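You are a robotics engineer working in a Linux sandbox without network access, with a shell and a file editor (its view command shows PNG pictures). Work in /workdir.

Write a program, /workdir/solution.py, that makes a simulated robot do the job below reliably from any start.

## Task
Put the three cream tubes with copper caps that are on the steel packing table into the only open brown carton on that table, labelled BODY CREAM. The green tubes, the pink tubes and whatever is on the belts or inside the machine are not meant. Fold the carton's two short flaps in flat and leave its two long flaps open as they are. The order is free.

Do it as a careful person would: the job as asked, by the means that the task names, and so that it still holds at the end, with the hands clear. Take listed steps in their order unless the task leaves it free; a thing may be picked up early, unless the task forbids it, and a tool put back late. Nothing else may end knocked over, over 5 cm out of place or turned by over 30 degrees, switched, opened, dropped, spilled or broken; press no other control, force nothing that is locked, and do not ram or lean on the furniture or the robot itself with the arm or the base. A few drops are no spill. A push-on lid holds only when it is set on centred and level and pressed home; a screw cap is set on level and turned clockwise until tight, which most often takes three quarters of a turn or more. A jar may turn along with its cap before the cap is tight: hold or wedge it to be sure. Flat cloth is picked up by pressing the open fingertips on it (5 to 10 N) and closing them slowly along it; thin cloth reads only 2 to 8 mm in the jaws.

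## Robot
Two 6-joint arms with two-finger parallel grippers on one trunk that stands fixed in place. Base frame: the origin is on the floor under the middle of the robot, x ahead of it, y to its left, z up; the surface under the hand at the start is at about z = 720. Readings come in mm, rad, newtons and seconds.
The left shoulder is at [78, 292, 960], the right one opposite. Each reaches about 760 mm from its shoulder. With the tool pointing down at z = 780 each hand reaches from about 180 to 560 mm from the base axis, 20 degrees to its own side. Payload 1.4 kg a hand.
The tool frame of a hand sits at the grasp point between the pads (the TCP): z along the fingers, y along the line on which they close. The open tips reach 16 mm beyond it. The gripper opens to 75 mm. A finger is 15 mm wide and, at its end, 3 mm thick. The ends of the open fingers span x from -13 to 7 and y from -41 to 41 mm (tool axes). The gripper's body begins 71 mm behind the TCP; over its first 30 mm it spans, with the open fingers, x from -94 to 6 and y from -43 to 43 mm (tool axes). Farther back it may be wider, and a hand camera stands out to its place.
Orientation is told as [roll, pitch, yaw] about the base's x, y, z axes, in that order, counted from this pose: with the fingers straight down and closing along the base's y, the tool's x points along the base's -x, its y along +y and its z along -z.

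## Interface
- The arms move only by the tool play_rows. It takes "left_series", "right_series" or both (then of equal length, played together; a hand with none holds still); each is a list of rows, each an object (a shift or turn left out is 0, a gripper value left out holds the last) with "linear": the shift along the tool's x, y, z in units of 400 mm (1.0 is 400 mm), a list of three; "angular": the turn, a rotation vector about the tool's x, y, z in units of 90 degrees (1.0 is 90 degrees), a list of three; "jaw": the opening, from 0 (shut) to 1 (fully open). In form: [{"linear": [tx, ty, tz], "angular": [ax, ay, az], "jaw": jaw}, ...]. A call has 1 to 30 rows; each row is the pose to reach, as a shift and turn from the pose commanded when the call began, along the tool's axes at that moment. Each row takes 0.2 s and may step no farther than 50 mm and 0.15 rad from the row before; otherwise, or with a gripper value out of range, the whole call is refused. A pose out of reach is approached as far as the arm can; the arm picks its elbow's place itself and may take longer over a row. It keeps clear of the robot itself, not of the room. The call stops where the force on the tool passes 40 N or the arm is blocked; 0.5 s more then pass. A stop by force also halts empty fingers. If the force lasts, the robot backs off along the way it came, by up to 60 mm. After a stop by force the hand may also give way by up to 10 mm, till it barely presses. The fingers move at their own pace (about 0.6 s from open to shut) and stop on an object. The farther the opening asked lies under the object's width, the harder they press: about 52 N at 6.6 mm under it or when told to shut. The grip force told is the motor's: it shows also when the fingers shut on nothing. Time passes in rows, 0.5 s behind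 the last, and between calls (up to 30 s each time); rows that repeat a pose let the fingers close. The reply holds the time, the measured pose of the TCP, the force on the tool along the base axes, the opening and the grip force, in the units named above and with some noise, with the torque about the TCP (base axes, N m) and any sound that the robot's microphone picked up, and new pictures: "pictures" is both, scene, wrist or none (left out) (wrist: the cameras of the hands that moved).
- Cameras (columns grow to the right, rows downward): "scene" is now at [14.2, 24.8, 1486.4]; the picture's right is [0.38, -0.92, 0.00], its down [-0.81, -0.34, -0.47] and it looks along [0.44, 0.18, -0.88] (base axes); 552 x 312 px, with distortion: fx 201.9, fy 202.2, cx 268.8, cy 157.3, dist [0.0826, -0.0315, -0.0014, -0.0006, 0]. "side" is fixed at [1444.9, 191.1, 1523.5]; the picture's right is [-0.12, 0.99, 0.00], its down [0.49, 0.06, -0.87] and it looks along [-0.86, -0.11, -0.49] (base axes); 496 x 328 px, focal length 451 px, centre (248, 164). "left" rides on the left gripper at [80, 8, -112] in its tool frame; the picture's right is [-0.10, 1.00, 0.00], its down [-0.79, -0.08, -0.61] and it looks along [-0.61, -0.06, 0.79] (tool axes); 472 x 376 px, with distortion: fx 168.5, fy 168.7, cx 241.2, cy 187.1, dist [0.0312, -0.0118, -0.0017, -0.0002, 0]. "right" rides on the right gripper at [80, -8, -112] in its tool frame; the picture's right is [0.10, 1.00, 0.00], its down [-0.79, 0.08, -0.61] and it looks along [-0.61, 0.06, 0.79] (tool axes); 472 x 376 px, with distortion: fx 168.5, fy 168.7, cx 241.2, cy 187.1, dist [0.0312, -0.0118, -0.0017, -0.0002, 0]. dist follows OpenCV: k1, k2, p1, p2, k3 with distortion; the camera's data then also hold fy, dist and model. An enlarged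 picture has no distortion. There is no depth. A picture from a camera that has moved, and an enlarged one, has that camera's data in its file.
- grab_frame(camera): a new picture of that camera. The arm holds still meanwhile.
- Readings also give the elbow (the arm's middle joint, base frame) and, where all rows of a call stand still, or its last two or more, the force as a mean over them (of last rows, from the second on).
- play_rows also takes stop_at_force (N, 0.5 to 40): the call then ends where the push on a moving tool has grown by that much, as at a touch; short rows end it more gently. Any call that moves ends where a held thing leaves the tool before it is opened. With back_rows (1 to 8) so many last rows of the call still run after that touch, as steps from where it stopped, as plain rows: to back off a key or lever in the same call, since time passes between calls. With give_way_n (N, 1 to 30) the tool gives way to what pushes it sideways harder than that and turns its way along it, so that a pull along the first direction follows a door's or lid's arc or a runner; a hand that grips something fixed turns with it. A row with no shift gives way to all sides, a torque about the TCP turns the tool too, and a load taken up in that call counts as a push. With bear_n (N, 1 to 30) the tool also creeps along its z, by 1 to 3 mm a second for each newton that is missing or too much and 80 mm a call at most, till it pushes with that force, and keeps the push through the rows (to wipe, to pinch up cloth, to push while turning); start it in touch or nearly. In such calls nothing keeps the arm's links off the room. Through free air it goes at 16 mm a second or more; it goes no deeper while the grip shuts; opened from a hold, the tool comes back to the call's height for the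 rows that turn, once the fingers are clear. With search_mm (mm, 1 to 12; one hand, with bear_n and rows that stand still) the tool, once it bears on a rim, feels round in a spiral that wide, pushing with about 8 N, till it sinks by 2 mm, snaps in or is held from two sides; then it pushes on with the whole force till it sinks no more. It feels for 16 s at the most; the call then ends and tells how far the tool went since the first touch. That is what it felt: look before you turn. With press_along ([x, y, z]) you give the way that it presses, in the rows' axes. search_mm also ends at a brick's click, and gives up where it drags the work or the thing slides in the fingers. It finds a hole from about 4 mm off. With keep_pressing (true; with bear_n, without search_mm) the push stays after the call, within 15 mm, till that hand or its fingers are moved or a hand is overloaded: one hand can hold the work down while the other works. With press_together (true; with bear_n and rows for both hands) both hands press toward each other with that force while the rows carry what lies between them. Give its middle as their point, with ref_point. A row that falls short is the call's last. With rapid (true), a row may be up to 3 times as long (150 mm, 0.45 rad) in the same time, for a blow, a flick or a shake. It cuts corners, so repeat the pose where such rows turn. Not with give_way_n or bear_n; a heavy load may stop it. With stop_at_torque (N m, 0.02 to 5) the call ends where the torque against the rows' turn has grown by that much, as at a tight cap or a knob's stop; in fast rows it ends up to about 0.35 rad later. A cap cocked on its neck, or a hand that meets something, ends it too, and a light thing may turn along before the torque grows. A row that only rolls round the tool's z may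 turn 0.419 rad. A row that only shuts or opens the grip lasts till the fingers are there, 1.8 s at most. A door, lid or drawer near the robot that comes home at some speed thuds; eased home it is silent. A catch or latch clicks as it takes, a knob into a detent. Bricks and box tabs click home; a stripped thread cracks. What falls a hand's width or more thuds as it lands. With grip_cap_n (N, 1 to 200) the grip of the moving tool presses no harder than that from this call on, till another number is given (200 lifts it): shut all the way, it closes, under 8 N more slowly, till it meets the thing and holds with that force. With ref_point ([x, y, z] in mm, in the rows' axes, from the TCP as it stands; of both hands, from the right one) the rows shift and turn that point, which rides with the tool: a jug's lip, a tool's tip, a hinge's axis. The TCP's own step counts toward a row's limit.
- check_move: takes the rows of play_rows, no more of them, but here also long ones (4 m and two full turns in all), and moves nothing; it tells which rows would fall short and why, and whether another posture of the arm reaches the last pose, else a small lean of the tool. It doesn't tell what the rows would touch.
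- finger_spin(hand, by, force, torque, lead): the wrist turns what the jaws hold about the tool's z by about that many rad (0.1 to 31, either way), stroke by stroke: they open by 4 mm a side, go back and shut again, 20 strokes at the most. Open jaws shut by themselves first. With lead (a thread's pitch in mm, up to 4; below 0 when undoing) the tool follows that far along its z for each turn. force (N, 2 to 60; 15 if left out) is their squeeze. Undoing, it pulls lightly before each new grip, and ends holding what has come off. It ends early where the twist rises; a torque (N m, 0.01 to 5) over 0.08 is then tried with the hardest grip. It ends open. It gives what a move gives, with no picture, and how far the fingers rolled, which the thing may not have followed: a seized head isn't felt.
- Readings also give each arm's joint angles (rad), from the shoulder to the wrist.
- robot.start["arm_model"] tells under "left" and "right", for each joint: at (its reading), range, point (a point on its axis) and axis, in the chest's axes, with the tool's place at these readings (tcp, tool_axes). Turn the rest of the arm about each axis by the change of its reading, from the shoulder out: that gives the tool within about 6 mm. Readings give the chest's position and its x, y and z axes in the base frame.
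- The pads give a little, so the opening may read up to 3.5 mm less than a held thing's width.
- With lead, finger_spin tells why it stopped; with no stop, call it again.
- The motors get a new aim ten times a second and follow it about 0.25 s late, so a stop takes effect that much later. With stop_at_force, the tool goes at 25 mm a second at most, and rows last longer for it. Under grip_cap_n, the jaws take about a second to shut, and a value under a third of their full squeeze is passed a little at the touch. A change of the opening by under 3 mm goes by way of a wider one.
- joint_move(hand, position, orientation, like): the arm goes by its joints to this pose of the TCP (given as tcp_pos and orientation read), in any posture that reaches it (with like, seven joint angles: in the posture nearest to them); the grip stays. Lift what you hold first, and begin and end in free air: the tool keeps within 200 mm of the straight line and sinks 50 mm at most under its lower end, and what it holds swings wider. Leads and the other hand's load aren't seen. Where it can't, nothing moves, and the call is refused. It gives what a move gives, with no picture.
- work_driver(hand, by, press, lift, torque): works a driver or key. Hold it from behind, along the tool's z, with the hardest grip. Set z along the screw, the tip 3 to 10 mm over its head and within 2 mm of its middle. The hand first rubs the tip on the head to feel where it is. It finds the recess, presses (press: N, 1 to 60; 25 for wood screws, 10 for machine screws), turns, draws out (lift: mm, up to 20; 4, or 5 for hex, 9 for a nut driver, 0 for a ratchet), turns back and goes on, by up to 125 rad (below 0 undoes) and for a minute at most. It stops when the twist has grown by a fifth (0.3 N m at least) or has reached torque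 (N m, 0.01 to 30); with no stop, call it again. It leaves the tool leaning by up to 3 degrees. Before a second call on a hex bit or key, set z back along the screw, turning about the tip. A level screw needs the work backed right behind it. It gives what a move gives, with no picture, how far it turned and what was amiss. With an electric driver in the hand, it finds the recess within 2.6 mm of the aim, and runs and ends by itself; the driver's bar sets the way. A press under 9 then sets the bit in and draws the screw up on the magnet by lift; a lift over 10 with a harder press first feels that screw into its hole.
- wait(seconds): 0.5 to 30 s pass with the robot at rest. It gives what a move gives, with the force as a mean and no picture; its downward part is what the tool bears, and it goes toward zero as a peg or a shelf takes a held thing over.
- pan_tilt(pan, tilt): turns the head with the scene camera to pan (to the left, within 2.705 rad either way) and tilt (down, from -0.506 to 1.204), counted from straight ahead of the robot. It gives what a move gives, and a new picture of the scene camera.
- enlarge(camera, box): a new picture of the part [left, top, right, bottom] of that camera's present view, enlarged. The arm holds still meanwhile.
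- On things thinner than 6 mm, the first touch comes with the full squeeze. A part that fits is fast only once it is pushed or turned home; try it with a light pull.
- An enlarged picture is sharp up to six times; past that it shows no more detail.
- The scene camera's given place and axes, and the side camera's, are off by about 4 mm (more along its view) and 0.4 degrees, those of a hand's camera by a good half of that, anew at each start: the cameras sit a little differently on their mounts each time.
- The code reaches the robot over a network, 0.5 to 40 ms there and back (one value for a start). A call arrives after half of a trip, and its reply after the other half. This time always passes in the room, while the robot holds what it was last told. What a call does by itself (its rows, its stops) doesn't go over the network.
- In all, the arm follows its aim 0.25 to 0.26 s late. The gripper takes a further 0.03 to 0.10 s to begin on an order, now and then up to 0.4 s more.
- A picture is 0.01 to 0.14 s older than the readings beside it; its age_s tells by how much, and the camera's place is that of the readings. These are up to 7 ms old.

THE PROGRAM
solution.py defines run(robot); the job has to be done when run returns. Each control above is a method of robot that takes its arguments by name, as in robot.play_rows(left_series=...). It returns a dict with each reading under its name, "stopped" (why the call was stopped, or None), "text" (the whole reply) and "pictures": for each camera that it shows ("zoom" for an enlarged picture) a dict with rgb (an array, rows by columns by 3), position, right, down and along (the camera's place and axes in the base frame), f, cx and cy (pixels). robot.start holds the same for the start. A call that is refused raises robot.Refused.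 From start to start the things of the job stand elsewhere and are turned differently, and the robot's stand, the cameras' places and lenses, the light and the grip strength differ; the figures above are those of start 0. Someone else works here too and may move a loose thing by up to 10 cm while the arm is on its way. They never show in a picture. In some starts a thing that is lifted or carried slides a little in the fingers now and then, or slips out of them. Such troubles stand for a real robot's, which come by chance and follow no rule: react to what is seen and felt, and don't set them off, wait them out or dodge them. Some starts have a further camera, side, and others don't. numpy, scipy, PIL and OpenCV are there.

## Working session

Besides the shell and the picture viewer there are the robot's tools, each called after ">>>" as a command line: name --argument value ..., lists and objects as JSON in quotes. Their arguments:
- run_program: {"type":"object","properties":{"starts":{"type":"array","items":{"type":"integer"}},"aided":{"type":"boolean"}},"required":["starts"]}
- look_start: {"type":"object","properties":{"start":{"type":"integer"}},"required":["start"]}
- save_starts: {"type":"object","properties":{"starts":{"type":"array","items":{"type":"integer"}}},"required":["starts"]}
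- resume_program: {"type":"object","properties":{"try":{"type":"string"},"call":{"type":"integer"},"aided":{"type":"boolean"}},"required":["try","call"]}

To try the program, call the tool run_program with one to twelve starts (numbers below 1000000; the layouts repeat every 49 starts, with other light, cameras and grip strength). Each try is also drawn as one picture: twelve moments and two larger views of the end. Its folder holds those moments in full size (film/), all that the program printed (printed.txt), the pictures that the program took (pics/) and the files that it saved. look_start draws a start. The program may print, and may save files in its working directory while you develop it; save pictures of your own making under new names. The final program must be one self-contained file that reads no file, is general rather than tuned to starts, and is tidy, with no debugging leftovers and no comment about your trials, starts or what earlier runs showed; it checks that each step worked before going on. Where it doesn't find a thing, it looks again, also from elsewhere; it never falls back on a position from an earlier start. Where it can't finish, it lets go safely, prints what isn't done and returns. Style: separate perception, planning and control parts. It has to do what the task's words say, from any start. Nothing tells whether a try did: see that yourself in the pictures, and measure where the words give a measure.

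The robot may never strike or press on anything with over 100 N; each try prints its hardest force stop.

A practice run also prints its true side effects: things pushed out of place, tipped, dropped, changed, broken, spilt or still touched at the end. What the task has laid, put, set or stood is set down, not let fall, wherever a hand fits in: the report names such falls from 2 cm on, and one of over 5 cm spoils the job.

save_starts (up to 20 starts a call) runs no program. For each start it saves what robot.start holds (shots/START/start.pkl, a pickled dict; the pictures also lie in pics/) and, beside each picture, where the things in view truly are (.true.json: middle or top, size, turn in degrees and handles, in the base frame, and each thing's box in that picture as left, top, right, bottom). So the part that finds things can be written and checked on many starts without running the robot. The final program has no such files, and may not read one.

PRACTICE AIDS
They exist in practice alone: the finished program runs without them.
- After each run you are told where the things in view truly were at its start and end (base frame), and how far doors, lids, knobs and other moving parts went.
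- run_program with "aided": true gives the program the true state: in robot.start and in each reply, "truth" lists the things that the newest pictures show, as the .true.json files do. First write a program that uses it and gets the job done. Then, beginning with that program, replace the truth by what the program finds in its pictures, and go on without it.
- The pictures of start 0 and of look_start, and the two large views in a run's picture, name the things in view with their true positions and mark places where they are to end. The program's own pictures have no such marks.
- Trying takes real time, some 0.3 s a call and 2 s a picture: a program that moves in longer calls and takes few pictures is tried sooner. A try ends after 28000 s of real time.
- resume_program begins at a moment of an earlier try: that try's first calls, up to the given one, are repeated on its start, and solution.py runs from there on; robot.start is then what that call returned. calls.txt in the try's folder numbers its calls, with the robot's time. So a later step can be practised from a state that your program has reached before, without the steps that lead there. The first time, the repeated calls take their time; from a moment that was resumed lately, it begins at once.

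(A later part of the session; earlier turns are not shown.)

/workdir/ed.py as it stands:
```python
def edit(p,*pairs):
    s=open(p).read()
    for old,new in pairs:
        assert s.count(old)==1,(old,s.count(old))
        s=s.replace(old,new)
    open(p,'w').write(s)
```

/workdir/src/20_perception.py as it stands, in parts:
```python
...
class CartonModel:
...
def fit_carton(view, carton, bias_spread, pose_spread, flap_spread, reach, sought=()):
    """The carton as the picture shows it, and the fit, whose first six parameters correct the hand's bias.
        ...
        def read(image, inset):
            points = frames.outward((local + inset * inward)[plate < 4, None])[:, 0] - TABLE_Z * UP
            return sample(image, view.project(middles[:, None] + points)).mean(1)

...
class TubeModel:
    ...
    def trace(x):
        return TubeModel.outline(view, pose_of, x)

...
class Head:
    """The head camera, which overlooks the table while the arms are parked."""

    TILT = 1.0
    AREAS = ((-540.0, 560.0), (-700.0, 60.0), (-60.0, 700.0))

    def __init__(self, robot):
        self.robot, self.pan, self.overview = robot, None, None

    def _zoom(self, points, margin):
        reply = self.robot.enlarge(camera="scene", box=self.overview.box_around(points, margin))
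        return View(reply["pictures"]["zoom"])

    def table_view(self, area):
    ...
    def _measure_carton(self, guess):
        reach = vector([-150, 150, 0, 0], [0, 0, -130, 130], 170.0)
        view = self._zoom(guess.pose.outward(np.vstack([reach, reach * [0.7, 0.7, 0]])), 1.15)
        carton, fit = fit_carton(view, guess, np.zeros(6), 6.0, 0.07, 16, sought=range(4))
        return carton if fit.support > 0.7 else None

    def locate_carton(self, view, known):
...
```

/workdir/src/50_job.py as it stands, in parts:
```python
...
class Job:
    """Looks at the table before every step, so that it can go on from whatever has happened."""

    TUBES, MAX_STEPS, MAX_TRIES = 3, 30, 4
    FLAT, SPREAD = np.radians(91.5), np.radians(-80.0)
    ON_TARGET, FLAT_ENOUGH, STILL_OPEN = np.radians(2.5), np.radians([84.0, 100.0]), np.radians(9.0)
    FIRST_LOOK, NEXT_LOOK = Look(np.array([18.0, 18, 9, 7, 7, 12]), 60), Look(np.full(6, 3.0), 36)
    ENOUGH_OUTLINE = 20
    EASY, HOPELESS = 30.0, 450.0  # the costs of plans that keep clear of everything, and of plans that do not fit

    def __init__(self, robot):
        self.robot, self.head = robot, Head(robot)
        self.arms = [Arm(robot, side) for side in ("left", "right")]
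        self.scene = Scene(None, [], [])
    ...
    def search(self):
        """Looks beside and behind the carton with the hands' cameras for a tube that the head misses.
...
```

```bash
cd /workdir; python3 - <<'E'
from ed import edit
edit('src/20_perception.py',
("""        carton, fit = fit_carton(view, guess, np.zeros(6), 6.0, 0.07, 16, sought=range(4))
        return carton if fit.support > 0.7 else None
""","""        carton, fit = fit_carton(view, guess, self.SPREAD, 6.0, 0.07, 16, sought=range(4))
        return carton if fit.support > 0.65 else None
"""),
("""    TILT = 1.0
""","""    TILT = 1.0
    SPREAD = np.array([0.0, 0.0, 10.0, 0.0, 0.0, 0.0])  # of the camera's place, only its height shows in a picture
"""))
edit('src/50_job.py',("np.radians([84.0, 100.0]), np.radians(9.0)","np.radians([84.0, 100.0]), np.radians(18.0)"))
import re,glob,numpy as np
for f in sorted(glob.glob('runs/02[0-7]*/trace.txt')):
    out=[]
    for l in open(f):
        m=re.search(r'#(\d+) carton .*flaps \[([^]]*)\].*bias \[([^]]*)\] sup ([\d.]+)/(\d+)',l)
        if m and float(m[4])>0.55:
            fl=np.array(m[2].split(),float); b=np.array(m[3].split(),float)
            if np.abs(fl[2:]+36).max()>7 : out.append(f"{m[1]}{'H' if not b.any() else ''}:{fl[2]:.0f}/{fl[3]:.0f}")
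    if out: print(f[5:-10],*out[:8])
print()
for f in sorted(glob.glob('runs/02[0-7]*/trace.txt')):
    s=[float(m[2]) for m in re.finditer(r'carton .*bias \[([^]]*)\] sup ([\d.]+)/(\d+)',open(f).read()) if np.array(m[1].split(),float).any()]
    s=np.sort(s)
    if s[0]<0.68: print(f[5:-10],s[s<0.68],len(s),np.median(s))
E
```

```text
023_start35 30H:-37/-45 32H:-36/-46 33:-36/-46 34:-36/-46 35:-36/-46 36:-36/-46 37:-36/-46 38:-36/-46
027_start295 2H:-36/-25 2H:-36/-25 6:-36/-25 7:-36/-25 10H:-37/-23 10H:-37/-23 11:-37/-23 12:-36/-24
027_start299 18H:-39/-91 18H:-39/-91 22H:-39/-91 25H:-39/-91 28H:-39/-91 31H:-39/-91 35:-39/-91 36:-39/-91

020_start101 [0.64 0.65] 30 0.9
020_start86 [0.65] 33 0.88
021_start148 [0.64] 27 0.88
021_start149 [0.64] 28 0.895
022_start23 [0.28] 41 0.9
022_start33 [0.67 0.67] 37 0.83
023_start42 [0.28 0.28 0.28 0.33 0.37 0.38 0.38 0.42] 29 0.83
023_start44 [0.61] 30 0.82
024_start215 [0.5] 33 0.86
025_start247 [0.2  0.43] 38 0.86
025_start257 [0.28] 46 0.85
026_start262 [0.64 0.66] 24 0.88
027_start296 [0.67] 32 0.885
027_start299 [0.41 0.41 0.41 0.41 0.61 0.63 0.64] 28 0.78
027_start301 [0.62] 33 0.83
027_start302 [0.66] 29 0.87
027_start303 [0.66] 29 0.9
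```

```bash
cd /workdir && python3 build.py dev_log.py && wc -l solution.py src/*.py && cat build.py && cat summ.sh
```

```text
  1706 solution.py
     9 src/00_head.py
   231 src/10_geometry.py
   493 src/20_perception.py
   442 src/30_planning.py
   124 src/40_control.py
   333 src/50_job.py
  3338 total
import glob,sys
def source():
    return '\n\n'.join(open(f).read().rstrip('\n')+'\n' for f in sorted(glob.glob('/workdir/src/*.py')))
if __name__=='__main__':
    s=source()
    open('/workdir/core.py','w').write(s)
    if len(sys.argv)>1:
        if sys.argv[1]!='final': s+='\n\n'+open(sys.argv[1]).read()
        open('/workdir/solution.py','w').write(s)
#!/bin/bash
# summ.sh runprefix : one block per try
for d in runs/$1*; do echo "== $d"; grep -h "^PLAN\|descent cost\|lowered\|^Looking\|adapted\|REFUSED\|^Not done\|^The " $d/trace.txt | sed -E 's/^PLAN.* (left|right) cost ([0-9]+).*flip (.).*slot ([^ ]+).*/|P\1 \2 f\3 \4/; s/ +descent cost ([0-9]+).*/d\1/; s/ +lowered.* ([0-9.]+) *\].*/z\1/; s/ +adapted cost ([0-9]+).*/|S\1/' | tr '\n' ' '; echo; done
```

```bash
cd /workdir && cat src/00_head.py src/10_geometry.py src/20_perception.py
```

```text
"""Packs the three cream tubes into the open carton and folds its two short flaps in flat."""

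from collections import Counter
from dataclasses import dataclass, replace

import cv2
import numpy as np
from scipy.spatial.transform import Rotation

# ======================================================================================
# Geometry: poses, shapes and a small optimiser (mm and rad, base frame)
# ======================================================================================

UP = np.array([0.0, 0.0, 1.0])
TOOL_DOWN = np.diag([-1.0, 1.0, -1.0])
LEVER = 100.0  # a turn counts as the way that it moves a point this far from its axis
TABLE_Z = 720.0


def unit(v):
    return v / np.maximum(np.linalg.norm(v, axis=-1, keepdims=True), 1e-9)


def dot(a, b):
    return np.sum(a * b, axis=-1)


def wrap(angle):
    return (angle + np.pi) % (2 * np.pi) - np.pi


def excess(value):
    return np.maximum(value, 0.0)


def vector(x, y, z):
    return np.stack(np.broadcast_arrays(x, y, z), axis=-1).astype(float)


def rotation(turn):
    turn = np.array(turn, float)
    return Rotation.from_rotvec(turn.reshape(-1, 3)).as_matrix().reshape(turn.shape + (3,))


def turn_of(matrix):
    return Rotation.from_matrix(matrix.reshape(-1, 3, 3)).as_rotvec().reshape(matrix.shape[:-1])


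def about(axis, angle):
    return rotation(np.multiply.outer(angle, np.eye(3)["xyz".index(axis)]))


def flat(*parts):
    """Joins residuals that share their first axis."""
    return np.concatenate([np.reshape(part, (len(part), -1)) for part in parts], axis=1)


class Pose:
    """One rigid pose or an array of them."""

    def __init__(self, p, R):
        p, R = np.asarray(p, float), np.asarray(R, float)
        shape = np.broadcast_shapes(p.shape[:-1], R.shape[:-2])
        self.p, self.R = np.broadcast_to(p, shape + (3,)), np.broadcast_to(R, shape + (3, 3))

    def __getitem__(self, index):
        return Pose(self.p[index], self.R[index])

    def __len__(self):
        return len(self.p)

    def __matmul__(self, other):
        return Pose(self.p + dot(self.R, other.p[..., None, :]), self.R @ other.R)

    def inverse(self):
        back = np.swapaxes(self.R, -1, -2)
        return Pose(-dot(back, self.p[..., None, :]), back)

    def outward(self, points):
        return points @ np.swapaxes(self.R, -1, -2) + self.p[..., None, :]

    def inward(self, points):
        return (points - self.p[..., None, :]) @ self.R

    def shifted(self, shift):
        return Pose(self.p + shift, self.R)

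    def moved(self, step):
        """Shifted by step[:3] and turned about its own origin by step[3:] / LEVER."""
        return Pose(self.p + step[..., :3], rotation(step[..., 3:] / LEVER) @ self.R)

    def step_to(self, other):
        turn = turn_of(other.R @ np.swapaxes(self.R, -1, -2))
        return np.concatenate([other.p - self.p, LEVER * turn], axis=-1)

    def toward(self, other, share):
        return self.moved(np.asarray(share)[..., None] * self.step_to(other))

    def heading(self):
        return np.arctan2(self.R[..., 1, 0], self.R[..., 0, 0])

    @staticmethod
    def stack(poses, axis=0):
        shape = np.broadcast_shapes(*(pose.p.shape[:-1] for pose in poses))
        return Pose(np.stack([np.broadcast_to(pose.p, shape + (3,)) for pose in poses], axis),
                    np.stack([np.broadcast_to(pose.R, shape + (3, 3)) for pose in poses], axis))


def minimise(residuals, x, iterations=40):
    """Damped least squares; residuals maps a batch of parameter rows to rows of residuals."""
    x = np.array(x, float)
    eye, probe, damping = np.eye(len(x)), 0.02, 0.1
    for _ in range(iterations):
        r = residuals(np.vstack([x, x + probe * eye]))
        cost, slope = r[0] @ r[0], (r[1:] - r[0]) / probe
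        normal, gradient = slope @ slope.T, slope @ r[0]
        dampings = damping * np.array([0.02, 0.2, 1.0, 6.0, 50.0, 600.0])
        trials = np.array([x - np.linalg.solve(normal + d * eye, gradient) for d in dampings])
        costs = np.sum(residuals(trials) ** 2, axis=1)
        best = np.argmin(costs)
        if costs[best] >= cost:
            break
        x, damping, gain, cost = trials[best], max(dampings[best], 1e-4), cost - costs[best], costs[best]
        if gain < 3e-4 * cost:
            break
    return x, cost


class Tube:
    """The tube's shape. Its x axis runs from the crimp to the cap, y along the crimp."""

    HALF_LENGTH, SHOULDER, CAP_RADIUS, RADIUS, HALF_CRIMP = 84.0, 61.0, 17.0, 18.5, 28.0
    REST_HEIGHT, REST_PITCH = 10.8, np.radians(7.2)

    @classmethod
    def section(cls, x):
        """Half width and half thickness at x."""
        knots = [-cls.HALF_LENGTH, cls.SHOULDER - 1, cls.SHOULDER + 1]
        return (np.interp(x, knots, [cls.HALF_CRIMP, cls.RADIUS, cls.CAP_RADIUS]),
                np.interp(x, knots, [1.0, cls.RADIUS, cls.CAP_RADIUS]))

    @classmethod
    def surface(cls, rings=7, around=8):
        x = np.linspace(-cls.HALF_LENGTH, cls.HALF_LENGTH, rings)[:, None]
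        angle = np.arange(around) * 2 * np.pi / around
        wide, thick = cls.section(x)
        return vector(x, wide * np.cos(angle), thick * np.sin(angle)).reshape(-1, 3)

    @classmethod
    def lying(cls, x, y, heading, support=TABLE_Z):
        return Pose(vector(x, y, support + cls.REST_HEIGHT), about("z", heading) @ about("y", -cls.REST_PITCH))

    @classmethod
    def distance(cls, pose, points):
        local = pose.inward(points)
        wide, thick = cls.section(local[..., 0])
        across = np.hypot(excess(np.abs(local[..., 1]) - wide + thick), local[..., 2]) - thick
        return np.maximum(across, np.abs(local[..., 0]) - cls.HALF_LENGTH)

    @classmethod
    def overlap(cls, pose, other):
        """The share of a lying tube's length that runs through another's footprint."""
        x, y, _ = other.inward(pose.outward(vector(np.linspace(-cls.HALF_LENGTH, cls.HALF_LENGTH, 21), 0, 0))).T
        return np.mean((np.abs(x) < cls.HALF_LENGTH) & (np.abs(y) < cls.section(x)[0]))


class Carton:
    """The open carton. A flap's angle is 0 when it stands upright and 90 degrees when it lies folded in flat."""

    SHORT_SIDES, LONG_SIDES = (0, 1), (2, 3)  # by the flaps that they bear
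    OUTWARD = np.array([[1.0, 0, 0], [-1, 0, 0], [0, 1, 0], [0, -1, 0]])
    HINGE_OUT = np.array([93.6, 93.6, 69.6, 69.6])
    HINGE_UP = np.array([111.4, 111.4, 114.6, 114.6])
    HALF_FLAP = np.array([64.3, 64.3, 93.0, 93.0])
    FLAP, BOARD, FLOOR, HEIGHT = 67.8, 2.6, 6.0, 113.0
    HALF_INSIDE = np.array([92.0, 68.0])
    FLOOR_Z, RIM_Z = TABLE_Z + FLOOR, TABLE_Z + HEIGHT
    OPEN = np.radians(-35.0)

    def __init__(self, x, y, heading, flaps=(OPEN,) * 4):
        self.x, self.y, self.heading, self.flaps = x, y, heading, np.array(flaps, float)
        self.pose = Pose(vector(x, y, TABLE_Z), about("z", heading))

    def with_flap(self, side, angle):
        return Carton(self.x, self.y, self.heading, np.where(np.arange(4) == side, angle, self.flaps))

    def flap_frame(self, side, angle):
        """At the hinge's middle: x out of the outer face, y along the hinge, z toward the free edge."""
        out = self.OUTWARD[side]
        upright = np.column_stack([out, np.cross(UP, out), UP])
        hinge = self.HINGE_OUT[side] * out + self.HINGE_UP[side] * UP
        return self.pose @ Pose(hinge, upright @ about("y", -np.asarray(angle)))

    def side_distance(self, side, points, angle=None):
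        """Distance to a wall and its flap, the room under the flap counted as solid."""
        angle = self.flaps[side] if angle is None else angle
        local, out, half = self.pose.inward(points), self.OUTWARD[side], self.BOARD / 2
        r, z = local @ out - self.HINGE_OUT[side], local[..., 2] - self.HINGE_UP[side]
        tip_r, tip_z = -self.FLAP * np.sin(angle), self.FLAP * np.cos(angle)
        beside = np.maximum(min(tip_r, 0) - r, r - max(tip_r, 0)) - half
        above = np.maximum(z - max(tip_z, 0), np.sign(angle) * (r * np.cos(angle) + z * np.sin(angle))) - half
        beyond = np.abs(local @ np.cross(UP, out)) - self.HALF_FLAP[side]
        return np.maximum(np.maximum(beside, above), beyond)

    def holds(self, points, margin=0.0):
        return np.all(np.abs(self.pose.inward(points)[..., :2]) < self.HALF_INSIDE + margin, axis=-1)


class Hand:
    """The outline of gripper and camera, in the tool frame."""

    FULL_OPENING = 75.0
    TIP, CAMERA = np.array([2.0, 0.0, 16.0]), np.array([80.0, 0.0, -112.0])
    FINGER_EDGE = np.array([(8, 16), (-4, 16), (-17, 2), (-30, -12), (-50, -33), (-70, -46), (-94, -52), (-94, -70),
                            (-44, -62), (8, -70), (8, -55), (8, -33), (8, -12), (8, 2)], float)

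    @classmethod
    def fingers(cls, opening):
        x, z = cls.FINGER_EDGE.T
        outer = opening / 2 + np.interp(z, [-55, -12, 16], [26, 7, 3])
        return np.vstack([vector(x, outer, z), vector(x, -outer, z)])

    @classmethod
    def parts(cls, opening):
        """Convex parts that together cover the hand in its own camera's picture."""
        x, z = cls.FINGER_EDGE.T
        outer, inner = cls.fingers(opening)[:len(x)], vector(x, opening / 2, z)
        pieces = [np.vstack([outer[chosen], inner[chosen]]) for chosen in (z > -13, z < -11)]
        body = [(x, y, z) for x in (-94, 8) for y in (-45, 45) for z in (-58, -90)] + [(-15, 0, -145)]
        return pieces + [piece * [1, -1, 1] for piece in pieces] + [np.array(body, float)]

    @classmethod
    def outline(cls, opening):
        ring = np.arange(8) * np.pi / 4
        body = [(x, y, z) for x in (-94, -44, 6) for y in (-43, 43) for z in (-71, -87)]
        body += [(-94, y, -107) for y in (-15, 15)]
        camera = [(x, y, z) for x, z in ((72, -121), (88, -137), (104, -121), (90, -105)) for y in (-20, 20)]
        camera += [(x, 0, -116) for x in range(0, 72, 14)]
        motor = [vector(-44 + 29 * np.cos(ring), 29 * np.sin(ring), z) for z in (-115, -145)]
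        return np.vstack([cls.fingers(opening), body, camera] + motor)
# ======================================================================================
# Perception: finding the carton and the tubes, and fitting their outlines to pictures
# ======================================================================================

CREAM, COPPER, BROWN = range(3)


def ramp(value, low, high):
    return np.clip((value - low) / (high - low), 0.0, 1.0)


def sample(image, pixels):
    """Reads an image between its pixels; 0 outside of it."""
    grid = np.clip(pixels, -9, 9999).astype(np.float32).reshape(-1, pixels.shape[-2], 2)
    return cv2.remap(image, grid, None, cv2.INTER_LINEAR).reshape(pixels.shape[:-1] + image.shape[2:])


class View:
    """A picture with its camera. A hand's camera is given with the tool's reading and the bias of it."""

    def __init__(self, picture, tool=None, bias=np.zeros(6)):
        left, _, right = np.linalg.svd(np.column_stack([picture["right"], picture["down"], picture["along"]]))
        camera = Pose(picture["position"], left @ right)
        self.carrier, self.bias = camera if tool is None else tool, bias
        self.mount = self.carrier.inverse() @ camera
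        self.focal = np.array([picture["f"], picture.get("fy", picture["f"])])
        self.centre, self.distortion = np.array([picture["cx"], picture["cy"]]), picture.get("dist", np.zeros(5))
        self._read_colours(np.asarray(picture["rgb"], np.float32))
        self.clear = np.ones(self.stuff.shape[:2], np.float32)

    @staticmethod
    def _balance_white(rgb):
        """Undoes the camera's cast. The coolest colour that fills much of the picture is taken as grey."""
        lit = rgb[::3, ::3].reshape(-1, 3) + 1
        shares = lit / lit.sum(-1, keepdims=True)
        warm = shares[:, 0] - shares[:, 2]
        usable = (lit.min(-1) > 30) & (warm > -0.22)
        if not usable.any():
            return rgb
        neutral = np.percentile(warm[usable], 12, method="nearest")
        for _ in range(4):
            grey = usable & (np.abs(warm - neutral) < 0.05)
            neutral = np.median(warm[grey])
        return rgb / (3 * np.average(shares[grey], axis=0, weights=lit[grey, 1])).astype(np.float32)

    @staticmethod
    def _tint(rgb, grey):
        """How much warmer each pixel is than steel of its brightness, with the washing out of highlights undone.

        The steel's own colour is fitted as a cast of the camera plus one of the light, which fades toward white."""
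        level, warmth = rgb.mean(-1), rgb[..., 0] - rgb[..., 2]
        room = np.maximum(1 - level / max(1.03 * np.percentile(level, 99.8), 235.0), 0.03)
        casts = np.dstack([level, -250 * room * np.log(room)])
        known, seen, weight = casts[grey][::7], warmth[grey][::7], 1.0
        damping = (30 * len(known) ** 0.5 + 1) * np.eye(2)
        for _ in range(12):
            weighted = known * np.reshape(weight, (-1, 1))
            cast = np.linalg.solve(weighted.T @ known + damping, weighted.T @ seen)
            weight = 1 / (1 + ((seen - known @ cast) / 2) ** 2)
        return (warmth - casts @ cast) / (3 * casts[..., 1] + 30)

    def _read_colours(self, rgb):
        """Rates each pixel as cream, copper and cardboard."""
        rgb = self._balance_white(cv2.GaussianBlur(rgb, (0, 0), 0.7))
        total = rgb.sum(-1) + 30
        warm, red = (rgb[..., 0] - rgb[..., 2]) / total, (rgb[..., 0] - rgb[..., 1]) / total
        tint = self._tint(rgb, (rgb.min(-1) > 50) & (np.abs(warm) < 0.05))
        self.brightness, self.warmth = total / 3, (rgb[..., 0] - rgb[..., 2] + 6) / (total - 20)
        self.stuff = np.dstack([ramp(tint, 0.022, 0.048) * ramp(warm, 0.2, 0.14) * ramp(total, 160, 280),
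                                ramp(red, 0.14, 0.2) * ramp(warm - red, 0.0, 0.03),
                                ramp(warm, 0.1, 0.17)]).astype(np.float32)
        self.contrast = np.dstack([np.log(total + 30), 0.3 * np.arcsinh(tint / 0.07) * ramp(total, 60, 200),
                                   2.5 * red]).astype(np.float32)

    def camera(self, shift=0.0):
        return self.carrier.moved(self.bias + shift) @ self.mount

    def project(self, points, shift=0.0):
        local = self.camera(shift).inward(points)
        ahead = local[..., :2] / np.maximum(local[..., 2:], 1.0)
        (k1, k2, p1, p2, k3), (x, y) = self.distortion, np.moveaxis(np.clip(ahead, -2, 2), -1, 0)
        r2 = np.minimum(x * x + y * y, 3.3)
        skew = np.stack([2 * p1 * x * y + p2 * (r2 + 2 * x * x), 2 * p2 * x * y + p1 * (r2 + 2 * y * y)], axis=-1)
        return self.centre + self.focal * (ahead * (1 + r2 * (k1 + r2 * (k2 + r2 * k3)))[..., None] + skew)

    def _silhouette(self, points, margin):
        mask = np.zeros(self.clear.shape, np.uint8)
        hull = cv2.convexHull(np.clip(self.project(points), -3000, 3000).round().astype(np.int32))
        cv2.fillConvexPoly(mask, hull, 1)
        return cv2.polylines(mask, [hull], True, 1, 2 * margin) > 0

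    def hide_hand(self, opening):
        """Marks the dark pixels about where the camera's own hand must be as blocking the view."""
< truncated lines 334-456 >
...d each point."""
        start, end = plates.inward(eye[None]), plates.inward(points)
        share = start[..., 0] / (start[..., 0] - end[..., 0] + 1e-9)
        hit = start + share[..., None] * (end - start)
        return np.any((share > 0) & ((1 - share) * np.linalg.norm(points - eye, axis=-1) > 9)
                      & (np.abs(hit[..., 1]) < cls.HALF_WIDTH[:, None] + 2)
                      & (np.abs(2 * hit[..., 2] - cls.LENGTH[:, None]) < cls.LENGTH[:, None] + 4), axis=0)

    @classmethod
    def outline(cls, view, carton, x, flap=None):
        """All visible edges, or those that move with one flap.

        x changes the hand's bias (6), the carton's place and heading (3) and its flaps (4)."""
        def plates(x):
            return cls.plates(carton.x + x[..., 6], carton.y + x[..., 7], carton.heading + x[..., 8],
                              carton.flaps + x[..., 9:])

        plate, local, inward = cls.border()
        frames, camera = plates(x), view.camera(x[:6])
        local[:, 0] = Carton.BOARD / 2 * np.sign(frames.inward(camera.p[None])[plate, 0, 0])
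        points = frames[plate].outward(np.stack([local, local + inward, local + np.cross([1, 0, 0], inward)], axis=1))
        pixels = view.project(points, x[:6])
        normal = unit(pixels[:, 2] - pixels[:, 0])[:, ::-1] * [1, -1]
        normal *= np.sign(dot(normal, pixels[:, 1] - pixels[:, 0]))[:, None]
        end_on = np.abs(dot(unit(points[:, 0] - camera.p), points[:, 2] - points[:, 0])) > 0.96
        keep = (~cls.hidden(frames, camera.p, points[:, 0]) & (flap is None or (plate == flap) & (local[:, 2] > 0))
                & ~end_on & (camera.inward(points[:, 0])[:, 2] > 25)
                & np.all(np.abs(pixels[:, 0] - view.centre) < np.array(view.clear.shape[::-1]) * 0.7, axis=1))

        def locate(x):
            return view.project(plates(x)[:, plate[keep]].outward(local[keep, None])[..., 0, :], x[:, :6])

        return Outline(locate, normal[keep], np.full(keep.sum(), BROWN))


def flap_evidence(view, carton, side, x):
    """How well each visible point on a flap's moving edges lies on an edge; negative far from any cardboard."""
    outline = CartonModel.outline(view, carton, x, side)
    if len(outline.stuff) == 0:
        return np.zeros(0)
    pixels = outline.locate(x[None])[0]
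    evidence, seen = outline.evidence(view, pixels, 2)
    nearby = pixels[:, None] + np.arange(-3, 5)[:, None] * outline.inward[:, None]
    bare = ramp(sample(view.stuff, nearby)[..., BROWN].max(1), 0.3, 0.0)
    return (evidence.max(1) - bare)[seen[:, 2]]


def seek_flap(view, carton, side, x):
    """The flap's angle, if it is not where it was expected and the picture clearly shows it elsewhere."""
    present = flap_evidence(view, carton, side, x)
    if len(present) < 6 or present.mean() > 0.66:
        return None
    best, needed = None, np.sum(present - 0.5) + 2.5
    for angle in np.radians(np.arange(-111, 121, 3)):
        evidence = flap_evidence(view, carton.with_flap(side, angle), side, x)
        score = np.sum(evidence - 0.5) - 1.5 * abs(angle - carton.flaps[side])
        if score > needed and np.sum(evidence - 0.62) > 0:
            best, needed = angle, score
    return best


def fit_carton(view, carton, bias_spread, pose_spread, flap_spread, reach, sought=()):
    """The carton as the picture shows it, and the fit, whose first six parameters correct the hand's bias.

    The sought flaps may stand anywhere in their hinge's range."""
    spread = np.r_[bias_spread, pose_spread, pose_spread, pose_spread / LEVER, np.broadcast_to(flap_spread, 4)]
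    fit = fit_outline(view, lambda x: CartonModel.outline(view, carton, x), spread, reach)
    found = Carton(*(np.array([carton.x, carton.y, carton.heading]) + fit.x[6:9]), carton.flaps + fit.x[9:])
    expected = carton
    for side in sought if fit.support > 0.35 else ():
        angle = seek_flap(view, found, side, np.r_[fit.x[:6], np.zeros(7)])
        if angle is not None:
            carton = carton.with_flap(side, angle)
    if carton is not expected:
        return fit_carton(view, carton, bias_spread, pose_spread, flap_spread, reach)
    return found, fit


def carton_candidates(view, like, count=6):
    """Places at which the open carton's flaps would lie on cardboard and be edged by something else."""
    x, y = np.meshgrid(np.arange(230, 760, 10.0), np.arange(-420, 480, 10.0))
    brown = cv2.GaussianBlur(view.stuff[..., BROWN], (0, 0), 1.5)
    edges = sum(np.linalg.norm(cv2.Sobel(view.contrast, -1, *way), axis=-1) for way in ((1, 0), (0, 1)))
    edges = cv2.GaussianBlur(ramp(edges, 0.3, 1.0), (0, 0), 2.0)
    middles = vector(x, y, TABLE_Z).reshape(-1, 3)
    ring = vector([60, -60, 0, 0], [0, 0, 60, -60], Carton.HEIGHT)
    middles = middles[sample(brown, view.project(middles[:, None] + ring)).mean(1) > 0.6]
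    plate, local, inward = CartonModel.border()
    found = []
    for heading in like.heading + np.arange(-15, 15) * np.pi / 30 if len(middles) else ():
        frames = CartonModel.plates(0.0, 0.0, heading, like.flaps)[plate[plate < 4]]

        def read(image, inset):
            points = frames.outward((local + inset * inward)[plate < 4, None])[:, 0] - TABLE_Z * UP
            return sample(image, view.project(middles[:, None] + points)).mean(1)

        score = read(brown, 8) - 0.6 * read(brown, -10) + 1.5 * read(edges, 0)
        found += [(score[i], *middles[i, :2], heading) for i in np.argsort(-score)[:count]]
    chosen = []
    for _, *pose in sorted(found, reverse=True):
        if all(np.hypot(pose[0] - other.x, pose[1] - other.y) > 25 or abs(wrap(2 * (pose[2] - other.heading))) > 0.45
               for other in chosen):
            chosen.append(Carton(*pose, like.flaps))
    return chosen[:count]


def carton_filling(view, carton):
    """The share of the carton's floor, as far as it is in view, that tubes cover."""
    x, y = np.meshgrid(*(np.arange(4 - half, half, 4.0) for half in Carton.HALF_INSIDE))
    points = carton.pose.outward(vector(x, y, Carton.FLOOR + 15).reshape(-1, 3))
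    pixels = view.project(points)
    shown = ~CartonModel.hidden(CartonModel.of(carton), view.camera().p, points) & (sample(view.clear, pixels) > 0.99)
    return np.sum(sample(view.warmth, pixels)[shown] < 0.2) / max(shown.sum(), 1)


# ---- the tubes

class TubeModel:
    """The tube as two convex parts, whose silhouettes give its outline."""

    COSINE, SINE = np.cos(np.arange(24) * np.pi / 12), np.sin(np.arange(24) * np.pi / 12)
    BODY = np.vstack([vector(-84.0, 28 * COSINE, 0.8 * SINE), vector(60.0, 18.4 * COSINE, 18.4 * SINE)])
    CAP = np.vstack([vector(63.0, 16.7 * COSINE, 16.7 * SINE), vector(84.3, 16.5 * COSINE, 16.5 * SINE)])

    @classmethod
    def outline(cls, view, pose_of, x, carton=None):
        """x begins with the change of the hand's bias; pose_of gives the tube's pose for rows of such parameters."""
        pose = pose_of(x[None])[0]
        eye = pose.inward(view.camera(x[:6]).p[None])[0]
        cap_in_front = eye[0] > Tube.SHOULDER
        corners = [view.project(pose.outward(part), x[:6]).astype(np.float32) for part in (cls.BODY, cls.CAP)]
        points, normals, stuff = [], [], []
        for kind, part, count in ((CREAM, cls.BODY, 56), (COPPER, cls.CAP, 28)):
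            ring = cv2.convexHull(corners[kind], returnPoints=False)[:, 0]
            ring = np.r_[ring, ring[0]]
            sides = np.diff(corners[kind][ring], axis=0)
            run = np.r_[0, np.cumsum(np.linalg.norm(sides, axis=1))]
            at = np.interp((np.arange(count) + 0.5) / count * run[-1], run, np.arange(len(ring)))
            low, share = at.astype(int), (at % 1)[:, None]
            pixels = corners[kind][ring[low]] + share * sides[low]
            other = cv2.convexHull(corners[1 - kind])
            inside = np.array([cv2.pointPolygonTest(other, pixel.tolist(), True) for pixel in pixels])
            keep = inside < -2.5 if (kind == CREAM) == cap_in_front else np.abs(inside) > (2.5 if kind == CREAM else -1)
            points.append((part[ring[low]] + share * (part[ring[low + 1]] - part[ring[low]]))[keep])
            normals.append(unit(sides[low])[keep, ::-1] * [-1, 1])
            stuff += [kind] * keep.sum()
        points, normals, stuff = np.vstack(points), np.vstack(normals), np.array(stuff, int)
        if carton:
            shown = ~CartonModel.hidden(CartonModel.of(carton), view.camera(x[:6]).p, pose.outward(points))
            points, normals, stuff = points[shown], normals[shown], stuff[shown]
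        return Outline(lambda x: view.project(pose_of(x).outward(points), x[:, :6]), normals, stuff)


def fit_lying_tube(view, tube, carton, bias_spread, pose_spread, reach):
    """A tube on the table as the picture shows it, and the fit."""
    def pose_of(x):
        return Tube.lying(tube.p[0] + x[:, 6], tube.p[1] + x[:, 7], tube.heading() + x[:, 8])

    spread = np.r_[bias_spread, pose_spread, pose_spread, pose_spread / LEVER]
    fit = fit_outline(view, lambda x: TubeModel.outline(view, pose_of, x, carton), spread, reach)
    return pose_of(fit.x[None])[0], fit


def fit_held_tube(view, hold):
    """The tube's pose in the tool frame. It has kept its place, shifted or swivelled between the fingertips.

    The freer explanations have to fit clearly better, as reflections and tubes behind it offer false edges."""
    grip = Pose(Grasp.PAD, np.eye(3))

    def hold_of(x):
        return grip.moved(x[:, 6:]) @ (grip.inverse() @ hold)

    def pose_of(x):
        return view.carrier.moved(view.bias) @ hold_of(x)

    def trace(x):
        return TubeModel.outline(view, pose_of, x)

    kept = [2, 1.5, 1.5, 4, 2.5, 3], 8, 0.0
    shifted = [7, 2.5, 2.5, 12, 2.5, 8], 30, 0.13
    swivelled = [7, 2.5, 5, 12, 14, 8], 30, 0.3
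    fits = [(fit_outline(view, trace, np.r_[np.zeros(6), spread], reach), handicap)
            for spread, reach, handicap in (kept, shifted, swivelled)]
    fit, _ = max(fits, key=lambda pair: pair[0].support - pair[1])
    return hold_of(fit.x[None])[0], fit


def tube_candidates(view, carton, cell=5.0):
    """Tubes on the table, found by sliding a cream and copper footprint over the picture seen from above."""
    x, y = np.meshgrid(np.arange(120, 860, cell), np.arange(-700, 700, cell), indexing="ij")
    ground = vector(x, y, TABLE_Z + 18)
    pixels = view.project(ground)
    seen = sample(view.clear, pixels) > 0.99
    if carton:
        covered = CartonModel.hidden(CartonModel.of(carton), view.camera().p, ground.reshape(-1, 3)).reshape(seen.shape)
        seen &= ~covered & ~carton.holds(ground, 6)
    stuff = sample(cv2.GaussianBlur(view.stuff, (0, 0), 1.0), pixels)
    cream, copper = (2 * stuff[..., CREAM] - 1) * seen, stuff[..., COPPER] * seen
    coloured, glow = np.minimum(stuff.sum(-1), 1) * seen, sample(view.contrast, pixels)[..., 0]
    patch = vector(*np.meshgrid(*[np.arange(-21, 22) * cell] * 2, indexing="ij"), 0)

    def mean(image, mask):
        return cv2.filter2D(image.astype(np.float32), -1, mask / mask.sum(), borderType=cv2.BORDER_CONSTANT)

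    headings, scores = np.arange(36) * np.pi / 18, []
    for heading in headings:
        along, across, _ = np.moveaxis(patch @ about("z", heading), -1, 0)
        outside = np.maximum(np.abs(across) - Tube.section(along)[0], np.abs(along) - Tube.HALF_LENGTH)
        body, cap, around = (outside < -2) & (along < 58), (outside < -2) & (along > 63), (outside > 5) & (outside < 14)
        inner, outer = (mean(glow * seen, mask) / (mean(seen, mask) + 1e-3) for mask in (body, around))
        paler = np.clip((inner - outer) / 0.25, -1, 1) * mean(seen, body) * (mean(seen, around) > 0.2)
        capped = np.minimum(6 * mean(copper, cap), 2 * mean(seen, cap)) - mean(seen, cap)
        scores.append(0.6 * mean(cream, body) + 0.4 * paler + 0.35 * capped - 0.6 * mean(coloured, around))
    best, score, tubes = np.argmax(scores, axis=0), np.max(scores, axis=0), []
    while score.max() > 0.48 and len(tubes) < 8:
        at = np.unravel_index(np.argmax(score), score.shape)
        tubes.append(Tube.lying(x[at], y[at], headings[best[at]]))
        score[Tube.distance(tubes[-1], ground) < 12] = 0
    return tubes


def find_tubes(view, carton, wanted):
    """The cream tubes with copper caps that lie on the table at wanted places, the surest first."""
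    fits = [fit_lying_tube(view, tube, carton, np.zeros(6), 9.0, 12)
            for tube in tube_candidates(view, carton) if wanted(tube.p)]
    return distinct([tube for tube, fit in fits if fit.support > 0.65 and fit.count > 24])


def distinct(tubes):
    """Leaves out each tube that would lie in the place of an earlier one."""
    kept = []
    for tube in tubes:
        if all(Tube.overlap(tube, other) < 0.2 for other in kept):
            kept.append(tube)
    return kept


def find_carton(view, like):
    """The open carton, wherever it stands; like gives its flaps and a heading within a quarter turn."""
    fits = [fit_carton(view, carton, np.zeros(6), 7.0, 0.06, 10) for carton in carton_candidates(view, like)]
    carton, fit = max(fits, key=lambda pair: pair[1].support * np.sqrt(pair[1].count), default=(None, None))
    return carton if fit and fit.support > 0.5 else None


class Head:
    """The head camera, which overlooks the table while the arms are parked."""

    TILT = 1.0
    SPREAD = np.array([0.0, 0.0, 10.0, 0.0, 0.0, 0.0])  # of the camera's place, only its height shows in a picture
    AREAS = ((-540.0, 560.0), (-700.0, 60.0), (-60.0, 700.0))

    def __init__(self, robot):
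        self.robot, self.pan, self.overview = robot, None, None

    def _zoom(self, points, margin):
        reply = self.robot.enlarge(camera="scene", box=self.overview.box_around(points, margin))
        return View(reply["pictures"]["zoom"])

    def table_view(self, area):
        """Turns toward a strip of the table and enlarges it."""
        pan = 0.6 * np.arctan2(np.mean(area), 450)
        if pan != self.pan:
            self.pan, self.overview = pan, View(self.robot.pan_tilt(pan=pan, tilt=self.TILT)["pictures"]["scene"])
        return self._zoom(vector([260, 260, 800], [*area, np.mean(area)], [TABLE_Z, TABLE_Z, TABLE_Z + 100]), 1.0)

    def _measure_carton(self, guess):
        reach = vector([-150, 150, 0, 0], [0, 0, -130, 130], 170.0)
        view = self._zoom(guess.pose.outward(np.vstack([reach, reach * [0.7, 0.7, 0]])), 1.15)
        carton, fit = fit_carton(view, guess, self.SPREAD, 6.0, 0.07, 16, sought=range(4))
        return carton if fit.support > 0.65 else None

    def locate_carton(self, view, known):
        """Measures the carton in a close view: where it last stood, else where the table view shows it."""
        carton = known and self._measure_carton(known)
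        if not carton:
            guess = find_carton(view, known or Carton(0.0, 0.0, 0.0))
            carton = guess and self._measure_carton(guess)
        return carton
```

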